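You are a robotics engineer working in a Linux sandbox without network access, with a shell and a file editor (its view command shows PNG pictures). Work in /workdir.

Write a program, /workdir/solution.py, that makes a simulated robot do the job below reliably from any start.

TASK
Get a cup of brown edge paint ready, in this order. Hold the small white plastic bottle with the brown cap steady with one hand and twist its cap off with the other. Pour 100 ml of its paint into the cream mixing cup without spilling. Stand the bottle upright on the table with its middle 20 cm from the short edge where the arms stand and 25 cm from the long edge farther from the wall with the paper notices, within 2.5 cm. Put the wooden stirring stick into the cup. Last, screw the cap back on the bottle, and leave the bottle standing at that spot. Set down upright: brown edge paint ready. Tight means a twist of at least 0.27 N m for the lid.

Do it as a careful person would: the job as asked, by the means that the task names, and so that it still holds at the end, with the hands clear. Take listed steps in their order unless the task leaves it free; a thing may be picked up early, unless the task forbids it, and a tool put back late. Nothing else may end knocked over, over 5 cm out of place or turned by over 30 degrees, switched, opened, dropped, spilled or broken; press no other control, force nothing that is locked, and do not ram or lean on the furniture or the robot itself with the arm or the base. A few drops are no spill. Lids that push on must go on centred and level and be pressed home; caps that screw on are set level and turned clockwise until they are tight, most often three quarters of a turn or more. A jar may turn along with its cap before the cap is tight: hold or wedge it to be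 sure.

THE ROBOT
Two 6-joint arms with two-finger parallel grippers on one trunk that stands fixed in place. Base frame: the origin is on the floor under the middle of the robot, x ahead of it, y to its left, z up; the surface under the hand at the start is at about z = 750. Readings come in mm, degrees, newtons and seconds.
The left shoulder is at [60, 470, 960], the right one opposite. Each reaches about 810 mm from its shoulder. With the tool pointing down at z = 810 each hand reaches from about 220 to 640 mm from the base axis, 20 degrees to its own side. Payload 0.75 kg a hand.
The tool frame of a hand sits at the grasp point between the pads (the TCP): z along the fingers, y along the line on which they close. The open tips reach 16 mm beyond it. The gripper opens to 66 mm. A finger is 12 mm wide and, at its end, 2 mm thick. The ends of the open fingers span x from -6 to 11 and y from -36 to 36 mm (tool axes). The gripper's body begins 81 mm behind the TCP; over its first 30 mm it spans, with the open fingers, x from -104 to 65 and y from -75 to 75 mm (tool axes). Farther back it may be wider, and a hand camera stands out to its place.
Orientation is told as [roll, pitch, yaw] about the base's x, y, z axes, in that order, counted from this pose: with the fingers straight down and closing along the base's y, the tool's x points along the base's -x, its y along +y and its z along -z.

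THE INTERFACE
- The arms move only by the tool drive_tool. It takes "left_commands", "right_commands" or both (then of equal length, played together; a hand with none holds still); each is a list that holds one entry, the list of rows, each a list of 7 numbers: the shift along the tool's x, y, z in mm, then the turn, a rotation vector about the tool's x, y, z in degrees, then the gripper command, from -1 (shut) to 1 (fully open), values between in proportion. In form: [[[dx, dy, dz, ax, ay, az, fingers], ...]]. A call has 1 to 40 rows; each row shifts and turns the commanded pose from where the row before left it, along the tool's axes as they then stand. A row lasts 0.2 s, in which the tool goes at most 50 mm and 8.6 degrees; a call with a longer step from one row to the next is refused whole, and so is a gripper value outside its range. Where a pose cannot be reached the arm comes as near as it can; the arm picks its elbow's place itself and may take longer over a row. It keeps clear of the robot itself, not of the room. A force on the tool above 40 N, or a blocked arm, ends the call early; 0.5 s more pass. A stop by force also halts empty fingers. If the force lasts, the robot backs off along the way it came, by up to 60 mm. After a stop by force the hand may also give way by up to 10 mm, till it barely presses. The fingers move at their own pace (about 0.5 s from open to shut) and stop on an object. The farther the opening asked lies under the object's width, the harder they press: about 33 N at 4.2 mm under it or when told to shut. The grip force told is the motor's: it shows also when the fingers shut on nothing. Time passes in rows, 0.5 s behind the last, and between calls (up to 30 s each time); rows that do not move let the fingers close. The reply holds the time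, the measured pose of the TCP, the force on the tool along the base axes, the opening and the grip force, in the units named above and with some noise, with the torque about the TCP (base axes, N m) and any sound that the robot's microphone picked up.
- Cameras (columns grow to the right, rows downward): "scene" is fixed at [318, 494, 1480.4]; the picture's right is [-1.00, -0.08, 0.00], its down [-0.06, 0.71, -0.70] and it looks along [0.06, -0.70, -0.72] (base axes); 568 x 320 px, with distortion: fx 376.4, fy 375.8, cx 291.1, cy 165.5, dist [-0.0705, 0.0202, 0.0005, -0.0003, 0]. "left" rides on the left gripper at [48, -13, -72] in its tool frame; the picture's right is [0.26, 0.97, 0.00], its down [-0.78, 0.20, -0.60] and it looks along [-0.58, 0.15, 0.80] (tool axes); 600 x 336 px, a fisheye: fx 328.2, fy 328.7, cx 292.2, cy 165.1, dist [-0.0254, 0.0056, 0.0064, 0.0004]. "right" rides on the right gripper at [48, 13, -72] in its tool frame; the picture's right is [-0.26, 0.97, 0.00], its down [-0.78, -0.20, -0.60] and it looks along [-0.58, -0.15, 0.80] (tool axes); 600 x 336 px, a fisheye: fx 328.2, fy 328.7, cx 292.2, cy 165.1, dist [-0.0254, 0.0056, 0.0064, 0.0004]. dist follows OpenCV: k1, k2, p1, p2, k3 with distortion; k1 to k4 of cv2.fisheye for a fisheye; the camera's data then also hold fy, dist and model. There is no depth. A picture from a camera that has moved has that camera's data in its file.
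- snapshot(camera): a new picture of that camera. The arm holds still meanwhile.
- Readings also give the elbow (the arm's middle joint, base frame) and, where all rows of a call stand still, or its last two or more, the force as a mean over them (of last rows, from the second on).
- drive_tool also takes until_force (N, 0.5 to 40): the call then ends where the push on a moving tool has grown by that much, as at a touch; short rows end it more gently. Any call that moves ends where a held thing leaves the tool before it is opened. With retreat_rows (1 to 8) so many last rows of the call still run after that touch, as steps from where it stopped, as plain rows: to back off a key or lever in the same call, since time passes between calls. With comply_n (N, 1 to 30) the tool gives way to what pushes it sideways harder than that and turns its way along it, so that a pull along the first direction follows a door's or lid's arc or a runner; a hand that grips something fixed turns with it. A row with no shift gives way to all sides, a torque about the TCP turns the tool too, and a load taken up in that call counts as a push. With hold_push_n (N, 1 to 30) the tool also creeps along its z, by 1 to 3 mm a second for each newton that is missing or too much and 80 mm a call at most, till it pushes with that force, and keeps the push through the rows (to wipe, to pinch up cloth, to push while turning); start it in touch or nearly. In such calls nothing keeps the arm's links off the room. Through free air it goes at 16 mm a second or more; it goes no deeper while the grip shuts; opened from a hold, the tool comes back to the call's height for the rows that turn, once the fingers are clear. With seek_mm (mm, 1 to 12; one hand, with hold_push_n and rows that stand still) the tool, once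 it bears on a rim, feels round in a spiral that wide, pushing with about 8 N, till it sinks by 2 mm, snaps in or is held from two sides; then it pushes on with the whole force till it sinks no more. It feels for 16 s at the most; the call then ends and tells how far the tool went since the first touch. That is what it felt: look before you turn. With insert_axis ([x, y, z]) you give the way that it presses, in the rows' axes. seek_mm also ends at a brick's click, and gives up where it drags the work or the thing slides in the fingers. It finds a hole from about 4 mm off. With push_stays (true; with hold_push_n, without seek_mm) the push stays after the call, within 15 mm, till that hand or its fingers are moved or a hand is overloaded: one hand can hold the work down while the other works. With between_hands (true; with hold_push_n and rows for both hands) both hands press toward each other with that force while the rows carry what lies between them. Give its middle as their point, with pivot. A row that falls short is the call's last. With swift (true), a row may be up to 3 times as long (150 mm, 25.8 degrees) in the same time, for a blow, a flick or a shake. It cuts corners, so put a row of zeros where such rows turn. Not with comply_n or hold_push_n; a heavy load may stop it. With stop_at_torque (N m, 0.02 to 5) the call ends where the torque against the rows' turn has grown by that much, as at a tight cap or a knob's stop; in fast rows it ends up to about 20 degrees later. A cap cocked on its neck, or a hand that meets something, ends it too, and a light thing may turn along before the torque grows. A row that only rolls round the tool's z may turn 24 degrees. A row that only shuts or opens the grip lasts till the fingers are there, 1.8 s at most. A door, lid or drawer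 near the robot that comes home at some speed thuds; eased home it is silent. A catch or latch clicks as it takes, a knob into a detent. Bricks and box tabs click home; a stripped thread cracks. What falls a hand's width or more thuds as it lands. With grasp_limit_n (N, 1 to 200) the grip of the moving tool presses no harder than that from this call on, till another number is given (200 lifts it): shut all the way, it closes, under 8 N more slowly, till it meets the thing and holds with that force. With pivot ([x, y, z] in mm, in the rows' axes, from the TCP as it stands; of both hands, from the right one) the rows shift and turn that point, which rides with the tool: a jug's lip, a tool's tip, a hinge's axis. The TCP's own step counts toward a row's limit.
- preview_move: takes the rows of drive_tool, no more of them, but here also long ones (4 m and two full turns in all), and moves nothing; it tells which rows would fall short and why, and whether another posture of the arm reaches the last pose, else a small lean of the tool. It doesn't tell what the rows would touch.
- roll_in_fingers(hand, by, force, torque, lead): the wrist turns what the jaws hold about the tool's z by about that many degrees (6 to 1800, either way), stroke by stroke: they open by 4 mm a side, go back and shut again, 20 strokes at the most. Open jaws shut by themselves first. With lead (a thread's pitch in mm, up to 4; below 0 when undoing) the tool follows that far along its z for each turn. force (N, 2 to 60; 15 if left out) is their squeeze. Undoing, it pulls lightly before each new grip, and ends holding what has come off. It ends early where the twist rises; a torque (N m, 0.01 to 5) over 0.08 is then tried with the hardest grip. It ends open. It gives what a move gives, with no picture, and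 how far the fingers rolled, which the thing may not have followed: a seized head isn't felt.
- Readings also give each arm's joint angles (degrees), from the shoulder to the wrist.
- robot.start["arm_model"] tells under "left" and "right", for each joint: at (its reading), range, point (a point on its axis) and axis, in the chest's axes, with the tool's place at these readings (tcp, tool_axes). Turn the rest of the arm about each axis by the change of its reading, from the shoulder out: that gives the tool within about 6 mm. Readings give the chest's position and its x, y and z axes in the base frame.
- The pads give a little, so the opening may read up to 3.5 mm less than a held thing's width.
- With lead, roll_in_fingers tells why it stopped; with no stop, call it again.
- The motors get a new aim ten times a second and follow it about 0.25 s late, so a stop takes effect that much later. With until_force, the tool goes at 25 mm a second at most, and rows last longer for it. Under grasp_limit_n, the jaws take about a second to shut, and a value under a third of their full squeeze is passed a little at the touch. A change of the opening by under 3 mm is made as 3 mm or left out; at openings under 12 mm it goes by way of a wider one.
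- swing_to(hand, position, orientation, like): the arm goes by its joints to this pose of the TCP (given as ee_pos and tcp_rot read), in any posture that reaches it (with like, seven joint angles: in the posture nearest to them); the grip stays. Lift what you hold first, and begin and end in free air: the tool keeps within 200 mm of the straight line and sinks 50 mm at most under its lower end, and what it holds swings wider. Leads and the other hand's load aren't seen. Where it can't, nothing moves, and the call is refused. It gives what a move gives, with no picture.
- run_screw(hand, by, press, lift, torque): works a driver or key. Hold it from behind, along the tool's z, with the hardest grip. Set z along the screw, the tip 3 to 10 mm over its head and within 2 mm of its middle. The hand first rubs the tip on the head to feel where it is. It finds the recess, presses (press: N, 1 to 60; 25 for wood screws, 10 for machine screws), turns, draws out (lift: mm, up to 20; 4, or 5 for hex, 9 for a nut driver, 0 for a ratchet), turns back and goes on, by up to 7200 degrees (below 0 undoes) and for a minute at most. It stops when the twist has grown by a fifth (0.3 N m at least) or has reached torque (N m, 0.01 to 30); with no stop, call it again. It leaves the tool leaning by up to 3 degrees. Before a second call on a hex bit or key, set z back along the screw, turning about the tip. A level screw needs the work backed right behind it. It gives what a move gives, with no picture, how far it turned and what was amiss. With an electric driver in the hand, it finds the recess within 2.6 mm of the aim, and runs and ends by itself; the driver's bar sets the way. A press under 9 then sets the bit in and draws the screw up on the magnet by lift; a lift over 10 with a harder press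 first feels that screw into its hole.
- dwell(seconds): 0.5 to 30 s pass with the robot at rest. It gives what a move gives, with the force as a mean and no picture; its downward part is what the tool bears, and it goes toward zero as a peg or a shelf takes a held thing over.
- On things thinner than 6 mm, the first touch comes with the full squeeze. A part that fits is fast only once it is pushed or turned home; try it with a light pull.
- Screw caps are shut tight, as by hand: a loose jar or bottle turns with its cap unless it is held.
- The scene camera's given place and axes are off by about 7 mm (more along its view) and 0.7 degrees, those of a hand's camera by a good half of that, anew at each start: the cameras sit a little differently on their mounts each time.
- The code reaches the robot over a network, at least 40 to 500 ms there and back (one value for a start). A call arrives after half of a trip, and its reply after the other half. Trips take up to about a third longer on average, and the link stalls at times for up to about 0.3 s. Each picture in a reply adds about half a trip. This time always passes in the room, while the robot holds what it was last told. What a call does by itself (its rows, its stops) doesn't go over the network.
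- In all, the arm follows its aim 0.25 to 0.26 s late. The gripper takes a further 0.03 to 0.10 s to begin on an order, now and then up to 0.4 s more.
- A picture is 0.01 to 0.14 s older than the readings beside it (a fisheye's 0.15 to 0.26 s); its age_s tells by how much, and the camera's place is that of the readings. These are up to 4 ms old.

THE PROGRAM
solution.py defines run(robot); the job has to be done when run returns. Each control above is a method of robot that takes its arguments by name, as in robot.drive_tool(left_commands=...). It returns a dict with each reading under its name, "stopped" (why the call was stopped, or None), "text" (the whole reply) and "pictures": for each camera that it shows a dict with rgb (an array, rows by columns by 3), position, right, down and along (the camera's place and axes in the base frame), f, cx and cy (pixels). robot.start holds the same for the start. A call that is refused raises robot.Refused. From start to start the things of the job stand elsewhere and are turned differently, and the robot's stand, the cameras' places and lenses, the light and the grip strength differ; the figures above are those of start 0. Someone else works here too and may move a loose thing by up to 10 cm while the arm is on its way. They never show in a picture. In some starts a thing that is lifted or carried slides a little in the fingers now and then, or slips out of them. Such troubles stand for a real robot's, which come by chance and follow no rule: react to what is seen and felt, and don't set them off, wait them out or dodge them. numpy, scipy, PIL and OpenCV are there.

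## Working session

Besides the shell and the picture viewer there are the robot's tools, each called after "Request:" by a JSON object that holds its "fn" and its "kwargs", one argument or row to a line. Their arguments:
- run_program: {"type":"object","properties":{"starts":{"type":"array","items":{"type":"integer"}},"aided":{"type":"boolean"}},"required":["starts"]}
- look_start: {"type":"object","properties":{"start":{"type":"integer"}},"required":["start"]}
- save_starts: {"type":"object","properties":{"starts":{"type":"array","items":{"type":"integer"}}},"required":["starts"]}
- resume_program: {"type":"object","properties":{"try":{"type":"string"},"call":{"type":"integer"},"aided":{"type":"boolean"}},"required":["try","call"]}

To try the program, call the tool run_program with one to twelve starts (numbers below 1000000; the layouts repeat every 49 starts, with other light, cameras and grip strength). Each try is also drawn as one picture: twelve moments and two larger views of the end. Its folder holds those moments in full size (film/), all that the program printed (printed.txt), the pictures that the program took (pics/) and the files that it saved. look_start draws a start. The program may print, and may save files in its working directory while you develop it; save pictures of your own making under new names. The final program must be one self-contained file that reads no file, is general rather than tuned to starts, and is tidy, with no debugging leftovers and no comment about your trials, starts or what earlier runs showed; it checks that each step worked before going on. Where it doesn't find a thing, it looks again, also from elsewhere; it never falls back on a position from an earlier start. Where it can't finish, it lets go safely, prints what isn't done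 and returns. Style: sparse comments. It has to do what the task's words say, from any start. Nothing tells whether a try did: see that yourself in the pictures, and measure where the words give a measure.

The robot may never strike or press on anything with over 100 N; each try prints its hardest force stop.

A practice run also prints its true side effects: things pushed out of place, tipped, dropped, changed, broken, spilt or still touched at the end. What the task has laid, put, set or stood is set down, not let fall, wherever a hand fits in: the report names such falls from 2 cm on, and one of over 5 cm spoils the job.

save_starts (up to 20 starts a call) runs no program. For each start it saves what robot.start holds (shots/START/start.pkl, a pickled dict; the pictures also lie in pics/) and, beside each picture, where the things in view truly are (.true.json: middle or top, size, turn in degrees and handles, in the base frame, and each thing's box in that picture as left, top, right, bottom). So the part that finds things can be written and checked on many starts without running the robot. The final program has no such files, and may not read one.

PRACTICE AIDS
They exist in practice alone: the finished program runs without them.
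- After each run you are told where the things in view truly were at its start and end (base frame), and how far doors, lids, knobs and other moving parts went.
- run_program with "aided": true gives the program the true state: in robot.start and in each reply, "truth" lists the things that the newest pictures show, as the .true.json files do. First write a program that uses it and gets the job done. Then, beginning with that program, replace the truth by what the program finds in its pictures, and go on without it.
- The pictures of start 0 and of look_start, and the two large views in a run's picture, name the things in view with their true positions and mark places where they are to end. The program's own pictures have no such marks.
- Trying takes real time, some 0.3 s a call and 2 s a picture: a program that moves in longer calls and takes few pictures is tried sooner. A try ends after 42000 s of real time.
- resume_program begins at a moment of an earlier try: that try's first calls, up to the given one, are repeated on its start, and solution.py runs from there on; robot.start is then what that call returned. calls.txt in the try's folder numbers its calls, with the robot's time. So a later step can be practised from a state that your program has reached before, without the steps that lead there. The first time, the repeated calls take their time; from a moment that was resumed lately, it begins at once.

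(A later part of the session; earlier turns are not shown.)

```bash
cd /workdir; wc -l dev/*.py; cat dev/motion.py
```

```text
    14 dev/an1.py
    62 dev/base.py
    40 dev/body.py
    29 dev/cal1.py
    30 dev/cal2.py
    18 dev/d1.py
     8 dev/d2.py
     5 dev/ed.py
    43 dev/env.py
    63 dev/fing.py
   238 dev/finish.py
   262 dev/job.py
    30 dev/jumps.py
    27 dev/lib.py
    28 dev/logw.py
    12 dev/lst.py
    10 dev/m2.py
    69 dev/mock.py
    11 dev/mos.py
   289 dev/motion.py
    21 dev/notes.py
    19 dev/ov.py
   101 dev/plan.py
   286 dev/shapes.py
   451 dev/steps.py
    10 dev/t1.py
    18 dev/t2.py
     9 dev/t3.py
    32 dev/t4.py
    16 dev/t5.py
    17 dev/t6.py
    26 dev/t7.py
    16 dev/t8.py
    19 dev/t9.py
   158 dev/vision.py
    46 dev/wrap.py
    34 dev/x3.py
    56 dev/x4.py
    39 dev/x5.py
    15 dev/x6.py
  2677 total
import collections
import itertools
import math

import cv2
import numpy as np

UP = np.array([0.0, 0.0, 1.0])
DOWN = np.diag([-1.0, 1.0, -1.0])
NOTHING = np.zeros((0, 4))


def rot(v):
    return cv2.Rodrigues(np.radians(np.asarray(v, float)))[0]


def rotvec(R):
    w = np.array([R[2, 1] - R[1, 2], R[0, 2] - R[2, 0], R[1, 0] - R[0, 1]]) / 2
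    s, c = np.linalg.norm(w), (np.trace(R) - 1) / 2
    if s < 1e-4 and c < 0:
        return np.degrees(cv2.Rodrigues(R)[0].ravel())
    return w * math.degrees(math.atan2(s, c)) / max(s, 1e-12)


def rx(a):
    c, s = math.cos(math.radians(a)), math.sin(math.radians(a))
    return np.array([[1, 0, 0], [0, c, -s], [0, s, c]])


def ry(a):
    c, s = math.cos(math.radians(a)), math.sin(math.radians(a))
    return np.array([[c, 0, s], [0, 1, 0], [-s, 0, c]])


def rz(a):
    c, s = math.cos(math.radians(a)), math.sin(math.radians(a))
    return np.array([[c, -s, 0], [s, c, 0], [0, 0, 1]])


def unit(v):
    v = np.asarray(v, float)
    return v / np.maximum(np.linalg.norm(v, axis=-1, keepdims=True), 1e-12)


def norm(v):
    return float(np.linalg.norm(v))


def between(a, b):
    """The least turn that takes direction a to direction b."""
    w = np.cross(a, b)
    return rot(unit(w) * math.degrees(math.atan2(norm(w), a @ b)))


def bearing(v):
    return math.degrees(math.atan2(v[1], v[0]))


def aim(heading, pitch, roll=0.0):
    """Tool axes with z toward heading, pitched down, and the camera underneath."""
    return rz(heading) @ ry(pitch - 90) @ DOWN @ rz(roll)


def wrap(a):
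    return (a + 180.0) % 360.0 - 180.0


class Stuck(Exception):
    pass


class Arm:
    FLANGE = np.array([[0.0, 0, 1], [0, 1, 0], [-1, 0, 0]])
    UPPER, FORE, HAND, CRANK = 305.9, 300.0, 200.0, 11.31
    LOW = np.array([-172.0, -100, 16, -172, -102, -172])
    HIGH = np.array([172.0, 68, 170, 172, 123, 172])
    LAG = np.array([[-0.15, -0.55, -0.65, -0.25, 0.05, -0.25], [0.15, 1.6, 0.35, 0.25, 0.5, 0.25]])
    SPREAD = np.array([0.25, 1.1, 0.5, 0.3, 0.5, 0.3])
    FINE = np.array([0.05, 0.07, 0.1, 0.2, 0.2, 0.2])
    SHORT = "a pose was out of reach"

    def __init__(self, robot, name):
        self.robot, self.name = robot, name
        self.sign = np.array([-1, 1, 1, -1, 1, -1]) if name == "left" else np.ones(6)
        self.shoulder = np.array([60.0, 470.0 if name == "left" else -470.0, 960.0])
        self.fingers, self.lag, self.offset = 1.0, self.LAG.copy(), np.zeros(6)
        self.other, self.holds, self.load = None, None, NOTHING
        self.read(robot.start)
        self.resync()

    def forward(self, q):
        turn = rz(q[0])
        elbow = self.shoulder + self.UPPER * (turn @ ry(q[1] + self.CRANK - 90))[:, 0]
        fore = turn @ ry(q[1] + q[2] - 90)
        R = fore @ rx(q[3]) @ ry(q[4]) @ rx(q[5]) @ self.FLANGE
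        return elbow + self.FORE * fore[:, 0] + self.HAND * R[:, 2], R

    def inverse(self, p, R, near):
        d = p - self.HAND * R[:, 2] - self.shoulder
        bend = math.acos(max(-1, min(1, (d @ d - self.UPPER**2 - self.FORE**2) / (2 * self.UPPER * self.FORE))))
        rise = math.atan2(d[2], math.hypot(d[0], d[1])) + math.atan2(self.FORE * math.sin(bend), self.UPPER + self.FORE * math.cos(bend))
        arm = [bearing(d), 90 - self.CRANK - math.degrees(rise), math.degrees(bend) + self.CRANK]
        W = (rz(arm[0]) @ ry(arm[1] + arm[2] - 90)).T @ R @ self.FLANGE.T
        b = math.degrees(math.acos(max(-1, min(1, W[0, 0]))))
        a, c = math.degrees(math.atan2(W[1, 0], -W[2, 0])), math.degrees(math.atan2(W[0, 1], W[0, 2]))
        wrists = np.array([(a, b, c), (a + 180, -b, c + 180)])
        wrists[:, ::2] = near[3::2] + wrap(wrists[:, ::2] - near[3::2])
        return np.r_[arm, wrists[np.abs(wrists - near[3:]).sum(1).argmin()]]

    def fk(self, q):
        """The tool's true pose at these joint readings, which are off by self.offset."""
        return self.forward(q + self.offset)

    def ik(self, p, R, near):
        q = self.inverse(p, R, near + self.offset) - self.offset
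        return q if (q > self.LOW).all() and (q < self.HIGH).all() else None

    def balls(self, q=None, width=None, load=None):
        q = self.q if q is None else q
        p, R = self.fk(q)
        elbow = self.shoulder + self.UPPER * (rz(q[0]) @ ry(q[1] + self.CRANK - 90))[:, 0]
        hand = hand_balls(self.width if width is None else width, np.sign(self.shoulder[1]))
        return np.vstack([chain(p - self.HAND * R[:, 2], elbow, [32, 38, 42, 32, 28, 28, 32, 42]),
                          chain(elbow, self.shoulder, [42, 40, 36, 36, 36, 45]), placed(np.vstack([hand, self.load if load is None else load]), p, R)])

    def strain(self, path):
        """A cost for nearing a straight wrist, a straight elbow or a joint's end."""
        q = np.array(path)
        ends = np.maximum(0, 9 - np.minimum(q - self.LOW, self.HIGH - q)).sum(1)
        return float((np.maximum(0, 22 - np.abs(q[:, 4])) + 0.6 * np.maximum(0, 45 - q[:, 2]) + 2 * ends).max())

    def traces(self, poses, start):
        """Joint paths through the poses: onward from start, or else one for each posture of the wrist."""
        firsts = [start]
        if start is None:
            q = self.inverse(*poses[0], np.zeros(6))
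            firsts = [wrap(q), wrap(q * [1, 1, 1, 1, -1, 1] + [0, 0, 0, 180, 0, 180])]
        for q in firsts:
            path = []
            for p, R in poses:
                q, last = self.ik(p, R, q), q
                if q is None or np.abs(q - last).max() > 70:
                    break
                path.append(q)
            else:
                yield path

    def folded(self, inward):
        return np.array([inward * self.sign[0], -40, 135, 0, 80, np.clip(self.goal[5], -90, 90)])

    def detours(self, start, q):
        """Joint paths to q, more or less raised, on which the wrist is only straightened while it does not turn."""
        if start[4] * q[4] > 200 or np.abs(q - start)[[3, 5]].max() < 25:
            yield [start, q]
        for raised in itertools.product((0, 12, 25, 40), repeat=2):
            ends = np.array([start, q]) - np.outer(raised, [0, 1, 0, 0, 0, 0])
            side, spare = np.sign(ends[:, 4]), np.maximum(np.abs(ends[:, 4]) - 20, 0)
            ends[:, 1], ends[:, 4] = np.maximum(ends[:, 1], -70), side * (20 + spare)
            if side[0] == side[1]:
                yield [start, *ends, q]
            for share in (spare[0] / max(spare.sum(), 1), 0, 1) if side[0] != side[1] else ():
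                middle = np.tile(ends[0] + share * (ends[1] - ends[0]), (2, 1))
                middle[:, 4] = 20 * side
                yield [start, ends[0], *middle, ends[1], q]

    def read(self, reply):
        roll, pitch, yaw = reply[self.name + "_tcp_rot"]
        joints = np.delete(np.array(reply[self.name + "_joint angles"], float), 2) * self.sign
        self.q = self.inverse(np.array(reply[self.name + "_ee_pos"], float), rz(yaw) @ ry(pitch) @ rx(roll) @ DOWN, joints)
        self.p, self.R = self.fk(self.q)
        self.reply, self.width = reply, reply[self.name + "_grip_width"]
        self.twist = -np.array(reply[self.name + "_torque"]) @ self.R[:, 2]
        self.force = np.array(reply.get(self.name + "_mean force", reply[self.name + "_ft_force"]), float)  #D

    def call(self, control, **arguments):
        reply = getattr(self.robot, control)(**arguments)
        self.read(reply)
        self.other.read(reply)

    def resync(self):
        self.cmd, self.goal = self.q.copy(), self.q.copy()

    def rows(self, path):
        rows, last = [], self.cmd
        for q in path:
            (p, R), (p1, R1) = self.forward(last), self.forward(q)
            n = int(max(np.linalg.norm(p1 - p) / 46, np.linalg.norm(rotvec(R.T @ R1)) / 8.3)) + 1
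            for step in np.linspace(last, q, n + 1)[1:]:
                p1, R1 = self.forward(step)
                rows.append([*map(float, R.T @ (p1 - p)), *map(float, rotvec(R.T @ R1)), float(self.fingers)])
                p, R = p1, R1
            last = q
        return rows

    def play(self, path, **options):
        """Run a path of joint commands; tells why it was stopped, if it was."""
        rows = self.rows(path)
        for i in range(0, len(rows), 40):
            self.call("drive_tool", **{self.name + "_commands": [rows[i:i + 40]]}, **options)
            if self.reply["stopped"]:
                self.resync()
                return self.reply["stopped"]
            if any("out of reach" in key for key in self.reply):
                note("FELL SHORT", self.reply["text"][-400:])  #D
                self.cmd, self.goal = self.q - self.lag.mean(0), self.q.copy()
                return self.SHORT
        self.cmd = np.array(path[-1])
        if np.abs(self.cmd - self.q).max() > 25:
            self.cmd, self.goal = [self.inverse(*self.forward(q), self.q) for q in (self.cmd, self.goal)]
        return None

    def pace(self, points, speed, turn):
        """Resample a chain of joint positions into rows, easing in and out."""
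        points = np.array(points)
        # A straight wrist is passed within one row, as no row may end there.
        for i in np.flatnonzero(points[:-1, 4] * points[1:, 4] < 0):
            a, b = points[i:i + 2]
            over = np.tile(a + (b - a) * a[4] / (a[4] - b[4]), (2, 1))
            over[:, 4] = 3.9 * np.sign([a[4], b[4]])
            return np.vstack([self.pace([*points[:i + 1], over[0]], speed, turn), over[1], self.pace([over[1], *points[i + 1:]], speed, turn)])
        fine = np.vstack([np.linspace(a, b, max(2, int(np.abs(b - a).max() / 2) + 2))[:-1]
                          for a, b in zip(points, points[1:])] + [points[-1:]])
        poses = [self.fk(q) for q in fine]
        cost = [max(np.linalg.norm(b[0] - a[0]) / speed, np.linalg.norm(rotvec(a[1].T @ b[1])) / turn,
                    np.abs(qb - qa).max() / 9, 1e-6) for a, b, qa, qb in zip(poses, poses[1:], fine, fine[1:])]
        along = np.r_[0, np.cumsum(cost)]
        n = int(math.ceil(along[-1])) + (2 if along[-1] > 0.6 else 0)
        steps = np.minimum(np.minimum(np.arange(1, n + 1), np.arange(n, 0, -1)) / 2.5, 1)
        at = np.cumsum(steps) / steps.sum() * along[-1]
        return np.array([np.interp(at, along, fine[:, j]) for j in range(6)]).T

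    def line(self, q, p, R):
        p0, R0 = self.fk(q)
        turn = rotvec(R0.T @ R)
        n = int(max(np.linalg.norm(p - p0) / 8, np.linalg.norm(turn) / 3)) + 1
        path = [q]
        for t in np.arange(1, n + 1) / n:
            q = self.ik(p0 + t * (p - p0), R0 @ rot(t * turn), q)
            if q is None:
                return None
            path.append(q)
        return path

    def drive(self, path, free=True, **options):
        """Lead each joint by the lag that its friction causes, and in free air learn that lag."""
        at, command, way, commands = self.q, self.cmd, np.zeros(6), []
        turned = at
        for q in path:
            step = np.sign(q - at) * (np.abs(q - at) > self.FINE)
            turned = np.where(step * way < 0, at, turned)
            way, at = np.where(step != 0, step, way), np.where(step != 0, q, at)
            command = np.where(step > 0, q - self.lag[0], np.where(step < 0, q - self.lag[1], command))
            commands.append(command)
        self.goal = np.array(path[-1])
        stopped = self.play(commands, **options)
        if free and not stopped:
            short = at - self.q
            stuck = (self.q - turned) * way < 0.05
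            change = np.where(stuck, way * np.maximum(np.abs(short), 0.08 * (self.LAG[1] - self.LAG[0])), 0.7 * short)
            self.lag = np.clip(self.lag - change * [way > 0, way < 0], self.LAG - self.SPREAD, self.LAG + self.SPREAD)
        return stopped

    def follow(self, points, speed=30.0, turn=6.0, **options):
        return self.drive(self.pace([self.goal, *points], speed, turn), **options)

    def go(self, p, R=None, settle=0.0, **options):
        path = self.line(self.goal, np.asarray(p, float), self.fk(self.goal)[1] if R is None else R)
        if path is None:
            raise Stuck(f"the {self.name} hand cannot reach {np.round(p)}")
        stopped = self.follow(path[1:], **options)
        if settle and not stopped:
            self.settle(settle)
        return stopped

    def settle(self, tolerance=1.0, tries=5):
        p, R = self.fk(self.goal)
        for _ in range(tries):
            if np.linalg.norm(self.p - p) < tolerance and np.linalg.norm(rotvec(R.T @ self.R)) < 0.6 * tolerance:
                break
            self.drive([self.goal])

    def relax(self):
        """Command the middle of each joint's friction band, so that the arm does not creep."""
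        self.play([self.q - self.lag.mean(0)])
        self.goal = self.q.copy()

    def grip(self, opening, rows=1, **options):
        self.fingers = float(np.clip(opening / 33.0 - 1, -1, 1))
        return self.play([self.cmd] * rows, **options)
```

```bash
cd /workdir; cat dev/plan.py; cat dev/wrap.py; cat dev/build.sh
```

```text
class Room:
    """Where the things are, and how the arms get round them."""

    def __init__(self, robot):
        self.robot, self.left, self.right = robot, Arm(robot, "left"), Arm(robot, "right")
        self.left.other, self.right.other = self.right, self.left
        self.arms = {"left": self.left, "right": self.right}
        self.mouth = self.cup = self.stick = self.handle = None

    def gap(self, arm, q, other, width=None, load=None, touching=()):
        balls = arm.balls(q, width, load)
        low = balls[:BODY_BALLS] if "table" in touching else balls
        outside = np.maximum(np.maximum(PLATFORM[0] - balls[:, :3], balls[:, :3] - PLATFORM[1]), 0)
        # Beyond the strip of table that the job uses lie other things, to be passed well above.
        floor = TABLE + np.clip(-330 - low[:, 1], 0, 110)
        gaps = [2 * (low[:, 2] - low[:, 3] - floor).min() + 5, (np.linalg.norm(outside, axis=1) - balls[:, 3]).min() + 8]
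        if "arm" not in touching:
            gaps.append(ball_gap(balls, other) - 5)
        if self.cup is not None and "cup" not in touching:
            gaps.append(post_gap(balls, self.cup, 35))
        if self.mouth is not None and "bottle" not in (*touching, arm.holds, arm.other.holds):
            gaps += [post_gap(balls, self.mouth + 3 * UP, 17), post_gap(balls, self.mouth - 36 * UP, 28)]
        if self.handle is not None:
            gaps.append(post_gap(balls, self.handle, 28))
        return min(gaps)

    def rank(self, arm, choices, need=10, want=40, start=None, other=None, **how):
        """Of choices (cost, poses, tag), the one with the best joint path, as (cost, path, tag), or None."""
        other, best = arm.other.balls() if other is None else other, None
        paths = [(cost + arm.strain(path) + 0.02 * np.abs(path[0] - arm.goal).sum(), path, tag)
                 for cost, poses, tag in choices for path in arm.traces(poses, start)]
        for cost, path, tag in sorted(paths, key=lambda choice: choice[0]):
            if best and cost >= best[0]:
                break
            gap = want
            for q in path[::-1]:
                gap = min(gap, self.gap(arm, q, other, **how))
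                if gap < need:
                    break
            if gap >= need and (not best or cost + want - gap < best[0]):
                best = cost + want - gap, path, tag
                self.last_gap = gap  #D
        return best

    def plan(self, arm, choices, purpose, **how):
        best = self.rank(arm, choices, **how)
        if best is None:
            raise Stuck(f"the {arm.name} hand finds no clear way to {purpose}")
        note("plan", purpose, round(best[0]), "gap", round(self.last_gap), best[1][-1].round())  #D
        return best[1:]

    def way(self, arm, q, paths):
        """The best of these joint paths to q, if one is clear."""
        other, best = arm.other.balls(), None
        ends = [self.gap(arm, end, other) for end in (arm.goal, q)]
        for length, path in sorted(((np.abs(np.diff(path, axis=0)) @ [1, 1, 1, 0.3, 0.3, 0.3]).sum(), np.array(path).tolist()) for path in paths):
            if best and length >= best[0]:
                break
            steps = arm.pace(path, 25, 10)
            places = np.array([arm.fk(step)[0] for step in steps])
            wanted = np.minimum(45, np.min([end + 0.25 * np.linalg.norm(places - arm.fk(at)[0], axis=1)
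                                            for end, at in zip(ends, (arm.goal, q))], 0))
            gaps = np.array([self.gap(arm, step, other) for step in steps])
            cost = length + 6 * max((wanted - gaps).max(), 0)
            if gaps.min() > min(12, min(ends) - 4) and (not best or cost < best[0]):
                best = cost, path

    def travel(self, arm, q):
        for _ in range(3):
            home = arm.folded(-15)
            roundabout = (a + b[1:] for a, b in itertools.product(list(arm.detours(arm.goal, home))[::4], list(arm.detours(home, q))[::3]))
            path = self.way(arm, q, arm.detours(arm.goal, q)) or self.way(arm, q, roundabout)
            if not path:
                raise Stuck(f"the {arm.name} hand finds no clear way")
            stopped = arm.follow(path[1:], speed=36, turn=8)
            if stopped != Arm.SHORT:
                break
        self.check(arm, stopped)

    def check(self, arm, stopped):
        if stopped:
            raise Stuck(f"the {arm.name} hand was stopped: {stopped}")

    def park(self, arm):
        """Fold the arm where it hides least of the table from the scene camera."""
        eye, table = np.array(self.robot.start["pictures"]["scene"]["position"]), grid([450, -40, TABLE + 50], [250, 250, 0], 50)
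        self.travel(arm, max(map(arm.folded, (10, -15, 35)), key=lambda q: in_sight(eye, table, arm.balls(q)).mean()))

    def viewpoints(self, arm, target, distances, rises, azimuths, spots=((0, -0.17),)):
        """Tool poses from which the hand's camera has the target at one of those spots of its picture."""
        eye, axes = arm.camera
        for spot, distance, rise, azimuth in itertools.product(spots, distances, rises, azimuths):
            ray, back = unit([*spot, 1]) @ axes, rz(azimuth) @ ry(-rise)[:, 0]
            first = between(ray, -back)
            for spin in range(0, 360, 20):
                R = rot(spin * back) @ first
                if R[2, 2] < -0.15:
                    yield target + distance * back - R @ eye, R


import pickle,glob,traceback,time
np.set_printoptions(precision=2,suppress=True,linewidth=200)
RESUME=None
STEPS='survey make_room hold_bottle uncap pour stand_bottle take_stick dip_stick regrip screw_cap leave'.split()
class Log:
    def __init__(s,robot,n=0):
        s.r=robot; s.Refused=robot.Refused; s.start=robot.start; s.n=n; s.log={}; s.clock=0; s.truth={}; s.keep('start',{},robot.start)
    def keep(s,name,k,o):
        s.log[s.n]=(name,k,{**o,'pictures':{c:{a:b for a,b in p.items() if a!='rgb'} for c,p in o.get('pictures',{}).items()}})
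        s.clock=o.get('clock',s.clock)
        for t in o.get('truth',[]): s.truth[t['name']]=t
    def __getattr__(s,name):
        def g(**k):
            s.n+=1; o=getattr(s.r,name)(**k); s.keep(name,k,o)
            if o.get('stopped'): note('STOPPED',name,o['stopped'])
            if name=='snapshot' and o.get('truth'):
                NOTES.append('      '+k['camera']+' truth '+' '.join(f"{t['name'].split()[-1]}{[round(v) for v in t['centre']]}/{round(t.get('tilt',0))}" for t in o['truth'] if t['name'] in('brown paint bottle','lid','mixing cup','stirring stick')))
            return o
        return g
NOTES=[]; LOG=None
def note(*a): NOTES.append(f'#{LOG.n} {LOG.clock:.0f}s '+' '.join(str(round(float(x),2)) if isinstance(x,(float,np.floating)) else str(x) for x in a).replace('array',''))
def state(j): return pickle.dumps(({k:(v.__dict__ if k=='known' else v) for k,v in j.__dict__.items() if k not in('robot','left','right','arms')},[{k:v for k,v in a.__dict__.items() if k not in('robot','other','reply')} for a in(j.left,j.right)],LOG.n))
def run(robot):
    global LOG
    LOG=Log(robot); marks={}; steps=STEPS; t0=time.process_time()
    try:
        if RESUME:
            d,arms,LOG.n=pickle.loads(pickle.load(open(f'/workdir/runs/{RESUME[0]}/marks.pkl','rb'))[RESUME[1]])
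            job=Job.__new__(Job); job.__dict__.update(d); job.known=Estimate(); job.known.__dict__.update(d['known']); job.robot=LOG; job.left,job.right=Arm.__new__(Arm),Arm.__new__(Arm); job.arms=dict(left=job.left,right=job.right)
            for a,o,s in zip((job.left,job.right),(job.right,job.left),arms): a.__dict__.update(s); a.robot=LOG; a.other=o; a.reply={'clock':0,'stopped':None}
            pics=pickle.load(open(f'/workdir/runs/{RESUME[0]}/log.pkl','rb'))[0][2]['pictures']
            LOG.start={**robot.start,'pictures':{c:{**p,'rgb':np.zeros((320,568,3) if c=='scene' else (336,600,3),np.uint8)} for c,p in pics.items()}}
            steps=STEPS[STEPS.index(RESUME[-1]):]
        else: job=Job(LOG)
        for step in steps:
            marks[step]=state(job); note('=====',step); print(step,LOG.n,end='; ')
            r=getattr(job,step)()
            if r is not None: note('->',r); print('->',r,end='; ')
        print('done',LOG.n,LOG.clock,job.faults)
    except Exception as e:
        note(traceback.format_exc()); print('FAILED',repr(e))
    finally:
        note('cpu',time.process_time()-t0)
        pickle.dump(LOG.log,open('log.pkl','wb')); pickle.dump(marks,open('marks.pkl','wb')); open('notes.txt','w').write('\n'.join(NOTES)+'\n')
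cd /workdir; cat dev/{motion,body,vision,shapes,plan,job,steps,finish,wrap}.py > solution.py
[ -n "$1" ] && sed -i "s/^RESUME=None/RESUME=('$1','$2','${3:-$2}')/" solution.py
python -c "import ast;ast.parse(open('solution.py').read())"
```

```bash
cd /workdir; cat dev/job.py
```

```text
class Estimate:
    """A Kalman filter for each arm's joint and camera offsets, the scene camera's error and the places of fixed things."""

    HAND = [1, 0.7, 1.2, 2.3, 2.3, 2.8, 0.4, 0.4, 0.4]
    SIGMA = {"left": HAND, "right": HAND, "scene": [7, 7, 9, 0.7, 0.7, 0.7], "bottle": [300, 300], "cup": [300, 300], "table": [300, 300, 60]}

    def __init__(self):
        ends = itertools.accumulate(map(len, self.SIGMA.values()))
        self.part = {name: slice(end - len(sigma), end) for end, (name, sigma) in zip(ends, self.SIGMA.items())}
        self.P = np.diag(np.concatenate(list(self.SIGMA.values())) ** 2)
        self.x = np.zeros(len(self.P))

    def __getitem__(self, name):
        return self.x[self.part[name]]

    def doubt(self, name):
        return np.diag(np.concatenate([np.multiply(sigma, part == name) for part, sigma in self.SIGMA.items()]) ** 2)

    def loosen(self, name, share):
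        self.P = self.P + share**2 * self.doubt(name)

    def update(self, misfit, noise, anew=None):
        """Take in a measurement whose misfit(state) is zero but for noise, unless it is too unlikely."""
        x, P = self.x, self.P + self.doubt(anew) if anew else self.P
        for _ in range(3):
            r = misfit(x)
            H = np.stack([(misfit(x + 0.01 * e) - r) / 0.01 for e in np.eye(len(x))], 1)
            weight, surprise = np.linalg.inv(H @ P @ H.T + noise), H @ (x - self.x) - r
            gain = P @ H.T @ weight
            x = self.x + gain @ surprise
        self.last = surprise, surprise @ weight @ surprise  #D
        if surprise @ weight @ surprise > 28:
            return False
        keep = np.eye(len(x)) - gain @ H
        self.x, self.P = x, keep @ P @ keep.T + gain @ noise @ gain.T
        return True


class Watch(Room):
    """Finds the things and the table's spot, and keeps their places up to date."""

    HEIGHT = {"bottle": TABLE + BOTTLE, "cup": TABLE + CUP}

    def __init__(self, robot):
        super().__init__(robot)
        pictures = robot.start["pictures"]
        scene = View(pictures["scene"], "scene")
        self.known, self.scene, self.shifts = Estimate(), (scene.eye, scene.R), 0
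        self.capped, self.faults = True, []
        for arm in self.arms.values():
            arm.camera = calibrate_mount(pictures[arm.name], arm.p, arm.R, arm.width)

    def camera_pose(self, camera, state):
        error = state[self.known.part[camera]]
        if camera == "scene":
            return self.scene[0] + error[:3], self.scene[1] @ rot(error[3:])
        arm = self.arms[camera]
        p, R = arm.forward(arm.q + error[:6])
        R = R @ rot(error[6:])
        return p + R @ arm.camera[0], arm.camera[1] @ R.T

    def look(self, camera, cap=False):
        view = View(self.robot.snapshot(camera=camera)["pictures"][camera], camera)
        view.eye, view.R = self.camera_pose(camera, self.known.x)
        for arm in self.arms.values():
            if arm.name == camera:
                hide_hand(view, arm, arm.p, arm.R, cap)
                self.known.loosen(camera, 0.03)
            else:
                view.hide_balls(arm.balls()[:-len(arm.load) if arm.holds == "bottle" else None])
        return view

    def learn(self, view, name, misfit, noise):
        """Take in a sighting with its misfit(eye, turn, place) and set the view right; gives the turn that took, or None."""
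        def under(state):
            eye, R = self.camera_pose(view.camera, state)
            return misfit(eye, R.T @ view.R, state[self.known.part[name]])

        taken = self.known.update(under, noise)
        note("learn", view.camera, name, taken, self.known.last[0].round(1), round(self.known.last[1], 1))  #D
        if not taken:
            if not self.known.update(under, noise, anew=name):
                return None
            self.shifts += 1
        for arm in self.arms.values():
            arm.offset = self.known[arm.name][:6].copy()
            arm.p, arm.R = arm.fk(arm.q)
        before = view.R
        view.eye, view.R = self.camera_pose(view.camera, self.known.x)
        return view.R.T @ before

    def learn_round(self, view, name, found):
        """Take in a sighting of the standing bottle or cup; gives it as seen from the corrected view."""
        ray = found.place - view.eye
        noise = found.spread + np.diag([*[0.8 + 0.002 * norm(ray)] * 3, *[0.6 if view.fisheye else 3] * 2]) ** 2
        noise[:3, :3] += np.outer(ray, ray) * 0.012**2

        def misfit(eye, turn, place):
            return np.r_[eye + turn @ ray - [*place, self.HEIGHT[name]], np.degrees(np.array(across(UP)) @ turn @ found.axis)]

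        turn = self.learn(view, name, misfit, noise)
        if turn is None:
            return None
        if name == "cup" or self.cup is not None:
            self.cup = np.r_[self.known["cup"], self.HEIGHT["cup"]]
        if name == "bottle":
            self.mouth = np.r_[self.known["bottle"], self.HEIGHT["bottle"]]
        return found._replace(place=view.eye + turn @ ray, axis=turn @ found.axis)

    def learn_corner(self, view, found):
        rays = corner_points(found.x) - view.eye

        def misfit(eye, turn, table):
            turned = rays @ turn.T
            corner, long, short = eye + turned * (TABLE - eye[2]) / turned[:, 2:]
            return np.r_[corner[:2] - table[:2], bearing(long - corner) - table[2], bearing(short - corner) + 90 - table[2]]

        self.learn(view, "table", misfit, found.spread + np.diag([*[0.8 + 0.003 * norm(rays[0])] * 2, 0.3, 0.3]) ** 2)

    def field(self, arm):
        """What the hand's camera has in sight, in the tool frame."""
        view = View(self.robot.start["pictures"][arm.name], arm.name)
        view.eye, view.R = arm.camera
        hide_hand(view, arm, np.zeros(3), np.eye(3))
        return view

    def peer(self, arm, poses, points, unlike=()):
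        """Look from the one of those poses that shows most of the points and is turned well away from those in unlike."""
        field, other, choices = self.field(arm), arm.other.balls(), []
        if self.mouth is not None:
            other = np.vstack([other, bottle_balls(self.mouth, UP)])
        for p, R in poses:
            seen = field.sees((points - p) @ R) & in_sight(p + R @ field.eye, points, other)
            likeness = sum(max(0, np.trace(R.T @ used) - 1) for used in unlike)
            choices.append((80 - 80 * seen.mean() + 25 * likeness, [(p, R)], None))
        self.travel(arm, self.plan(arm, choices, "look", need=25, want=50)[0][0])
        return self.look(arm.name)

    def views(self, arm):
        """The scene camera's view, then that of the hand from one place after another."""
        yield self.look("scene")
        for place in ((420, -60), (350, 80), (560, 60), (560, -140), (340, -200)):
            try:
                target = np.array([*place, TABLE + 50])
                yield self.peer(arm, self.viewpoints(arm, target, (300, 360), (60, 75), range(0, 360, 30)), grid(target, [120, 120, 0], 40))
            except Stuck:
                continue

    def spot_bottle(self, view, near=(475, -30), reach=340):
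        found = find_bottle(view, grid([*near[:2], TABLE + BOTTLE], [reach, reach, 0], 5), 5, self.capped)
        return found and self.learn_round(view, "bottle", found)

    def spot_cup(self, view, near=(475, -30), reach=340, share=0.5):
        places = grid([*near[:2], TABLE + CUP], [reach, reach, 0], 5)
        if "bottle" not in (self.left.holds, self.right.holds):
            view.hide_balls(bottle_balls(self.mouth, UP))
            places = places[np.linalg.norm((places - self.mouth)[:, :2], axis=1) > 58]
        found = find_cup(view, places, 5)
        return found and found.share > share and self.learn_round(view, "cup", found)

    def spot_stick(self, view, near=(450, -30), reach=380):
        view.hide_balls(bottle_balls(self.mouth, UP))
        view.hide_balls(chain(self.cup - 15 * UP, self.cup - 65 * UP, [36, 33, 30]))
        found = find_stick(view, near, reach, lambda P: self.on_table(P, 0, 600))
        self.stick = self.stick if found is None else found
        return found is not None

    def seek(self, name, arm):
        if not any(getattr(self, "spot_" + name)(view) for view in self.views(arm)):
            raise Stuck(f"the {name} is not to be found")

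    def cup_moved(self, view=None):
        """Whether the view shows that the cup was shifted, or None if it does not show the cup."""
        before = self.cup
        return norm(self.cup - before) > 8 if self.spot_cup(view or self.look("scene"), self.cup, 130, 0.65) else None

    def sight_bottle(self, arm, reach):
        """Measure the standing bottle from close by."""
        view = self.look(arm.name)
        for half, high, step in ((min(reach, 10), 4, 2), (min(reach, 36), 9, 3), (reach, 5, 5))[:1 + (reach > 10) + (reach > 36)]:
            found = find_bottle(view, grid(self.mouth, [half, half, high], step), step, self.capped)
            if found and (found.share > 0.65 or half == reach):
                break
        found = found and self.learn_round(view, "bottle", found)
        if found:
            self.mouth = found.place
            note("sight", arm.name, self.mouth, np.degrees(found[1][:2]), round(found.share, 2), "tool", (found[0] - arm.p) @ arm.R, "dq", arm.offset.round(1))  #D
        return bool(found)

    def calibrate(self, arm):
        """Look at bottle and cup from several sides, which tells how far the arm's readings are off."""
        used, sightings = [], 0
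        while sightings < 7 and len(used) < 6:
            points = np.vstack([grid(self.mouth - 60 * UP, [32, 32, 80], [32, 32, 80]), grid(self.cup - 40 * UP, [35, 35, 45], [35, 35, 45])])
            poses = self.viewpoints(arm, points.mean(0), (250, 330), (30, 42, 54), range(0, 360, 30), ((0, -0.17),))
            view = self.peer(arm, poses, points, used)
            used.append(arm.R)
            sightings += bool(self.spot_bottle(view, self.mouth, 130)) + bool(self.spot_cup(view, self.cup, 130, 0.65))
        note("dq", len(used), arm.offset.round(1), np.sqrt(np.diag(self.known.P))[self.known.part[arm.name]][:6].round(1))  #D

    def find_table(self):
        for guess in ((230, 130), (240, -10), (330, 230)):
            corner, heading = np.array([*guess, TABLE]), 0
            for distance in (330, 210, 210):
                # From over the table, the shelf below it stays out of sight.
                poses = self.viewpoints(self.left, corner + rz(heading) @ [25, -35, 0], [distance], [89], [0], ((0, -0.17), (0, 0.1)))
                view = self.peer(self.left, poses, corner_outline([*corner[:2], heading, heading])[0])
                hide_platform(view)
                heading, place, _ = find_corner(view, corner, 200, 5.0, np.arange(-60, 61, 1.5))
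                found = fit(view, corner_outline, [*place[:2], heading, heading], [10, 10, 3, 3], (10, 6, 3, 2), floor=6.0)
                note("corner", found.x, found.met[:40].sum(), found.met[40:].sum())  #D
                if found.met.reshape(2, -1).sum(1).min() < 10:
                    break
                if distance < 300 and norm(found.x[:2] - corner[:2]) < 25:
                    return self.learn_corner(view, found)
                corner, heading = np.array([*found.x[:2], TABLE]), found.x[2:].mean()
        raise Stuck("the table's corner is not to be found")

    def bottle_put(self, mouth):
        self.mouth, self.known["bottle"][:] = mouth, mouth[:2]
        self.known.loosen("bottle", 0.01)

    def survey(self):
        for _ in range(3):
            self.known, self.shifts, self.cup = Estimate(), 0, None
            self.seek("bottle", self.right)
            self.seek("cup", self.left)
            self.park(self.right)
            self.calibrate(self.left)
            self.find_table()
            self.park(self.left)
            self.calibrate(self.right)
            self.park(self.right)
            view = self.look("scene")
            self.spot_bottle(view, self.mouth, 130)
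            self.spot_cup(view, self.cup, 130, 0.65)
            note("survey", self.mouth, self.cup, self.known["table"], self.spot(), self.shifts)  #D
            # A thing that was shifted meanwhile may have been taken for an error of the arm.
            if not self.shifts:
                break

    def table(self):
        return np.r_[self.known["table"][:2], TABLE], rz(self.known["table"][2])

    def on_table(self, P, margin, width):
        corner, R = self.table()
        u, v = np.moveaxis((P - corner) @ R, -1, 0)[:2]
        return (u > margin) & (v < -margin) & (v > -width)

    def spot(self):
        corner, R = self.table()
        return corner + R @ [200, -250, BOTTLE]


def hide_hand(view, arm, p, R, but_cap=False):
    for side in (1, -1):
        view.hide_hull((FINGER + [0, arm.width / 2, 0]) * [1, side, 1] @ R.T + p)
    if arm.holds == "cap" and not but_cap:
        lathe = Lathe(p + R @ arm.load[0, :3], R[:, 2], view.eye)
        view.hide_hull(np.vstack([lathe.arc(17.5, h, 0, 2 * np.pi, 20)[0] for h in (-8.5, 8.5)]))
```

```bash
cd /workdir; sed -n 1,235p dev/steps.py
```

```text
GRASP, CAP_DEPTH, STICK_GRIP = 72.0, 7.0, 57.0
TWIST, WRIST_SPRING, HOOK = 0.43, 0.19, 11.0
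TILTS = np.array([0, 15, 30, 45, 55, 62, 70, 78, 86, 94, 102, 114.0])
HELD_ML = np.array([[40, 52, 60, 68, 72, 76, 80, 84, 88, 92, 96, 100, 104, 114], [320, 285, 260, 238, 223, 200, 166, 127, 89, 55, 28, 14, 6, -14.0]])


def withdrawn(R, length):
    """The way back from a grip on the bottle, along which the hand's camera keeps it in sight."""
    if R[2, 2] < -0.5:
        return length * unit(UP - 3 * R[:, 2] * [1, 1, 0])
    return max(0, 0.5 * length - 15) * UP - length * unit(R[:, 2] * [1, 1, 0])


class Job(Watch):
    def side_grasps(self, mouth, pitches={9: 9, 14: 14}):
        for off, pitch in itertools.product(range(-80, 81, 3), pitches):
            R = aim(bearing(mouth - self.left.shoulder) + off, pitch)
            yield 0.1 * abs(off) + pitches[pitch], [(mouth - GRASP * UP + withdrawn(R, back), R) for back in (85, 48, 20, -5)], R

    def grasp_cost(self, mouth, **pitches):
        best = self.rank(self.left, self.side_grasps(mouth, **pitches), need=6, width=66, touching=("bottle", "arm"))
        return best[0] if best else 200

    def pitches(self):
        """The left hand's pitch on the bottle is kept till it stands at its spot, so it has to suit that, too."""
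        return {pitch: self.grasp_cost(self.spot(), pitches={pitch: pitch}) for pitch in (9, 14)}

    def cap_grasps(self, leans, wrist=None):
        arm, cap = self.right, self.mouth + CAP_SEAT * UP
        for lean in leans:
            for heading in bearing(cap - arm.shoulder) + (np.arange(-30, 31, 15) if lean else np.arange(0, 360, 4)):
                R = aim(heading, 90 - lean)
                poses = [(cap - CAP_DEPTH * R[:, 2] + withdrawn(R, back), R) for back in (70, 30, 0)]
                q = arm.ik(*poses[-1], np.array([0, 0, 0, 0, 90, 0]))
                if q is not None:
                    yield lean + (0 if wrist is None else 3 * abs(q[5] - wrist)), poses, R

    def under_right(self, mouth):
        return norm((mouth - self.right.shoulder)[:2]) < 556

    def work_spot(self):
        """The nearest free place that suits both hands."""
        places = grid(self.mouth, [240, 240, 0], 12)
        away = lambda point: np.linalg.norm((places - point)[:, :2], axis=1)
        good = self.on_table(places, 60, 330) & (away(self.right.shoulder) < 540) & (away(self.left.shoulder) < 735)
        good &= (away(self.cup) > 105) & (away(self.spot()) > 40)
        if self.handle is None:
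            self.seek("stick", self.right)
            good &= np.all([away(point) > 45 for point in stick_outline(self.stick)[0]], 0)
        for i in np.argsort(away(self.mouth) + np.maximum(0, 160 - away(self.cup))):
            if good[i] and self.grasp_cost(places[i]) < 42:
                return places[i]
        raise Stuck("there is no free place for the bottle")

    def close_on_bottle(self, arm, widths):
        arm.relax()
        arm.grip(0)
        note("closed", arm.name, arm.width)  #D
        if not widths[0] < arm.width < widths[1]:
            arm.grip(66)
            return False
        arm.mouth, arm.up = (self.mouth - arm.p) @ arm.R, UP @ arm.R
        arm.holds, arm.load = "bottle", bottle_balls(arm.mouth, arm.up)
        self.bottle_put(self.mouth)
        self.look(arm.name)  #D
        return True

    def find_again(self, name, arm):
        self.park(arm)
        self.seek(name, arm)

    def take_bottle(self):
        arm = self.left
        arm.grip(66)
        for _ in range(6):
            aimed = self.mouth.copy()
            path, R = self.plan(arm, self.side_grasps(aimed, self.pitches()), "the bottle", need=4, touching=("bottle",))
            self.travel(arm, path[0])
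            if not self.sight_bottle(arm, 130):
                self.find_again("bottle", arm)
                continue
            if self.cup_moved() or norm((self.mouth - aimed)[:2]) > 15:
                continue
            for back, reach in ((48, 10), (24, 10), (-2, 0)):
                self.check(arm, arm.go(self.mouth - GRASP * UP + withdrawn(R, back), R, speed=10, settle=1.0))
                if reach and not self.sight_bottle(arm, reach):
                    break
            else:
                if self.close_on_bottle(arm, (46, 58)):
                    return
            self.back_off(arm)
        raise Stuck("the bottle could not be gripped")

    def back_off(self, arm, length=85):
        p, R = arm.fk(arm.goal)
        path = next(arm.traces([(p + withdrawn(R, back), R) for back in np.linspace(0, length, 7)], arm.goal), None)
        self.check(arm, arm.follow(path, speed=12) if path else "out of reach")

    def reach_cap(self, leans, wrist=None):
        """Bring the open right hand round the cap."""
        arm = self.right
        for _ in range(6):
            aimed = self.mouth.copy()
            path, R = self.plan(arm, self.cap_grasps(leans, wrist), "the cap", touching=("bottle", "arm"))
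            self.travel(arm, path[0])
            if not self.sight_bottle(arm, 130):
                self.find_again("bottle", arm)
                continue
            if norm((self.mouth - aimed)[:2]) > 15:
                continue
            for back, tolerance in ((35, 1.0), (0, 0.7), (0, 0.5), (0, 0.5)):
                target = self.mouth + CAP_SEAT * UP - CAP_DEPTH * R[:, 2] + withdrawn(R, back)
                if norm((target - arm.p) * [1, 1, 0.5]) < 0.7:
                    break
                self.check(arm, arm.go(target, R, speed=8, settle=tolerance))
                arm.relax()
                if not self.sight_bottle(arm, 10):
                    break
            if norm(self.mouth + CAP_SEAT * UP - CAP_DEPTH * R[:, 2] - arm.p) < 2.5:
                return
            self.back_off(arm, 50)
        raise Stuck("the cap could not be reached")

    def upright(self, arm):
        R = arm.fk(arm.goal)[1]
        return between(R @ arm.up, UP) @ R

    def carries(self, arm, end, turn):
        """Poses that take the bottle upright to end, past the cup or over it."""
        p, R = arm.fk(arm.goal)
        start, R = p + R @ arm.mouth, self.upright(arm)
        for lift in (28, 120):
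            z = max(TABLE + BOTTLE + lift, min(start[2], end[2]))
            n = int(max(norm(end - start) / 25, abs(turn) / 8)) + 2
            places = [(*start[:2], z)], np.linspace((*start[:2], z), (*end[:2], z), n)[1:], np.linspace((*end[:2], z), end, 4)[1:]
            turns = [0, *np.linspace(0, turn, n)[1:], turn, turn, turn]
            yield lift / 5, [(place - rz(a) @ R @ arm.mouth, rz(a) @ R) for place, a in zip(np.vstack(places), turns)]

    def carry(self, arm, place):
        """Stand the held bottle with its mouth at place, and keep hold of it."""
        def choices():
            for turn in range(-100, 101, 4):
                R = rz(turn) @ self.upright(arm)
                poses = [(place - R @ arm.mouth + withdrawn(R, back), R) for back in (-4, 45, 85)]
                away = self.rank(arm, [(0, poses, None)], need=4, width=66, load=NOTHING, touching=("arm", "bottle"))
                for cost, poses in self.carries(arm, place + 15 * UP, turn) if away else ():
                    yield cost + 0.05 * abs(turn) + away[0], poses, None

        path, _ = self.plan(arm, choices(), "carry the bottle", need=5, start=arm.goal, touching=("table",))
        self.check(arm, arm.follow(path, speed=18, turn=4))
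        arm.settle(1.5)
        self.look(arm.name)  #D
        if not self.press_down(arm, 20, 40):
            raise Stuck("the bottle does not come to rest on the table")
        self.bottle_put(arm.p + arm.R @ arm.mouth)

    def press_down(self, arm, first, most):
        """Lower the hand till it falls short of its command, and tell whether it did."""
        p = arm.fk(arm.goal)[0]
        for depth in range(first, most + 1, 3):
            self.check(arm, arm.go(p - depth * UP, speed=4, free=False))
            note("down", depth, (arm.p - p).round(1), arm.force.round())  #D
            if arm.p[2] > p[2] - depth + 3.5:
                arm.relax()
                return True
        return False

    def let_go(self, arm):
        arm.relax()
        arm.grip(66, rows=2)
        arm.holds, arm.load = None, NOTHING
        self.back_off(arm, 85 if arm is self.left else 50)

    def carry_by_cap(self, place):
        arm = self.right
        self.reach_cap((0, 15, 30, 45))
        if not self.close_on_bottle(arm, (28, 36)):
            raise Stuck("the bottle could not be taken by its cap")
        self.carry(arm, place)
        self.let_go(arm)
        self.sight_bottle(arm, 36)
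        self.park(arm)

    def hindrance(self, cup):
        """How much a cup at that place would hinder the left hand at the bottle's spot."""
        self.cup, actual = cup, self.cup
        cost = self.grasp_cost(self.spot()) if norm((cup - self.spot())[:2]) > 75 else 200
        self.cup = actual
        return cost

    def cup_shifts(self, arm):
        """Ways to take the cup by its rim and set it a little aside."""
        things = np.vstack([self.mouth, *stick_outline(self.stick)[0]])
        for shift in (length * rz(azimuth)[:, 0] for length in (42, 90) for azimuth in range(0, 360, 30)):
            way = np.linspace(self.cup, self.cup + shift, 4)[1:]
            gaps = np.linalg.norm((way[:, None] - things)[..., :2], axis=-1).min(0)
            if gaps[0] < 75 or gaps[1:].min() < 38 or not self.on_table(way[-1], 45, 330):
                continue
            cost = self.hindrance(way[-1]) + norm(shift)
            for lean, off, side in itertools.product((15, 30, 45), (-30, 0, 30), (1, -1)) if cost < 200 else ():
                R = aim(bearing(self.cup - arm.shoulder) + off, 90 - lean)
                out = side * R[:, 1]
                R = rot(4.4 * np.cross(UP, out)) @ R
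                p = self.cup + 33.3 * out - 12 * UP - 8 * R[:, 2]
                places = p + withdrawn(R, 120) - 20 * out, p + 42 * UP, p, p + 12 * UP, p + shift + 12 * UP, p + shift + 50 * UP
                yield cost + 0.3 * abs(lean - 30), [(place, R) for place in places], None

    def make_room(self):
        """Set the cup aside if it stands in the way at the bottle's spot."""
        home = self.cup
        for _ in range(4):
            if self.hindrance(self.cup) < (50 if norm(self.cup - home) < 25 else 100):
                return
            arms = [arm for arm in self.arms.values() if not arm.holds]
            self.seek("stick", arms[0])
            plans = [(self.rank(arm, self.cup_shifts(arm), width=26, touching=("cup",)), arm) for arm in arms]
            best, arm = min(plans, key=lambda plan: plan[0][0] if plan[0] else math.inf)
            if not best:
                return
            path = best[1]
            note("cup shift", arm.name, round(best[0]), self.cup, arm.fk(path[4])[0] - arm.fk(path[3])[0])  #D
            arm.grip(66)
            self.travel(arm, path[0])
            if not self.cup_moved(self.look(arm.name)):
                arm.grip(26)
                for q in path[1:3]:
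                    self.check(arm, arm.go(*arm.fk(q), speed=10, settle=1.5))
                arm.relax()
                arm.grip(0, grasp_limit_n=20)
                self.look(arm.name)  #D
                self.check(arm, arm.follow(path[3:5], speed=6))
                self.press_down(arm, 15, 30)
                self.look(arm.name)  #D
```

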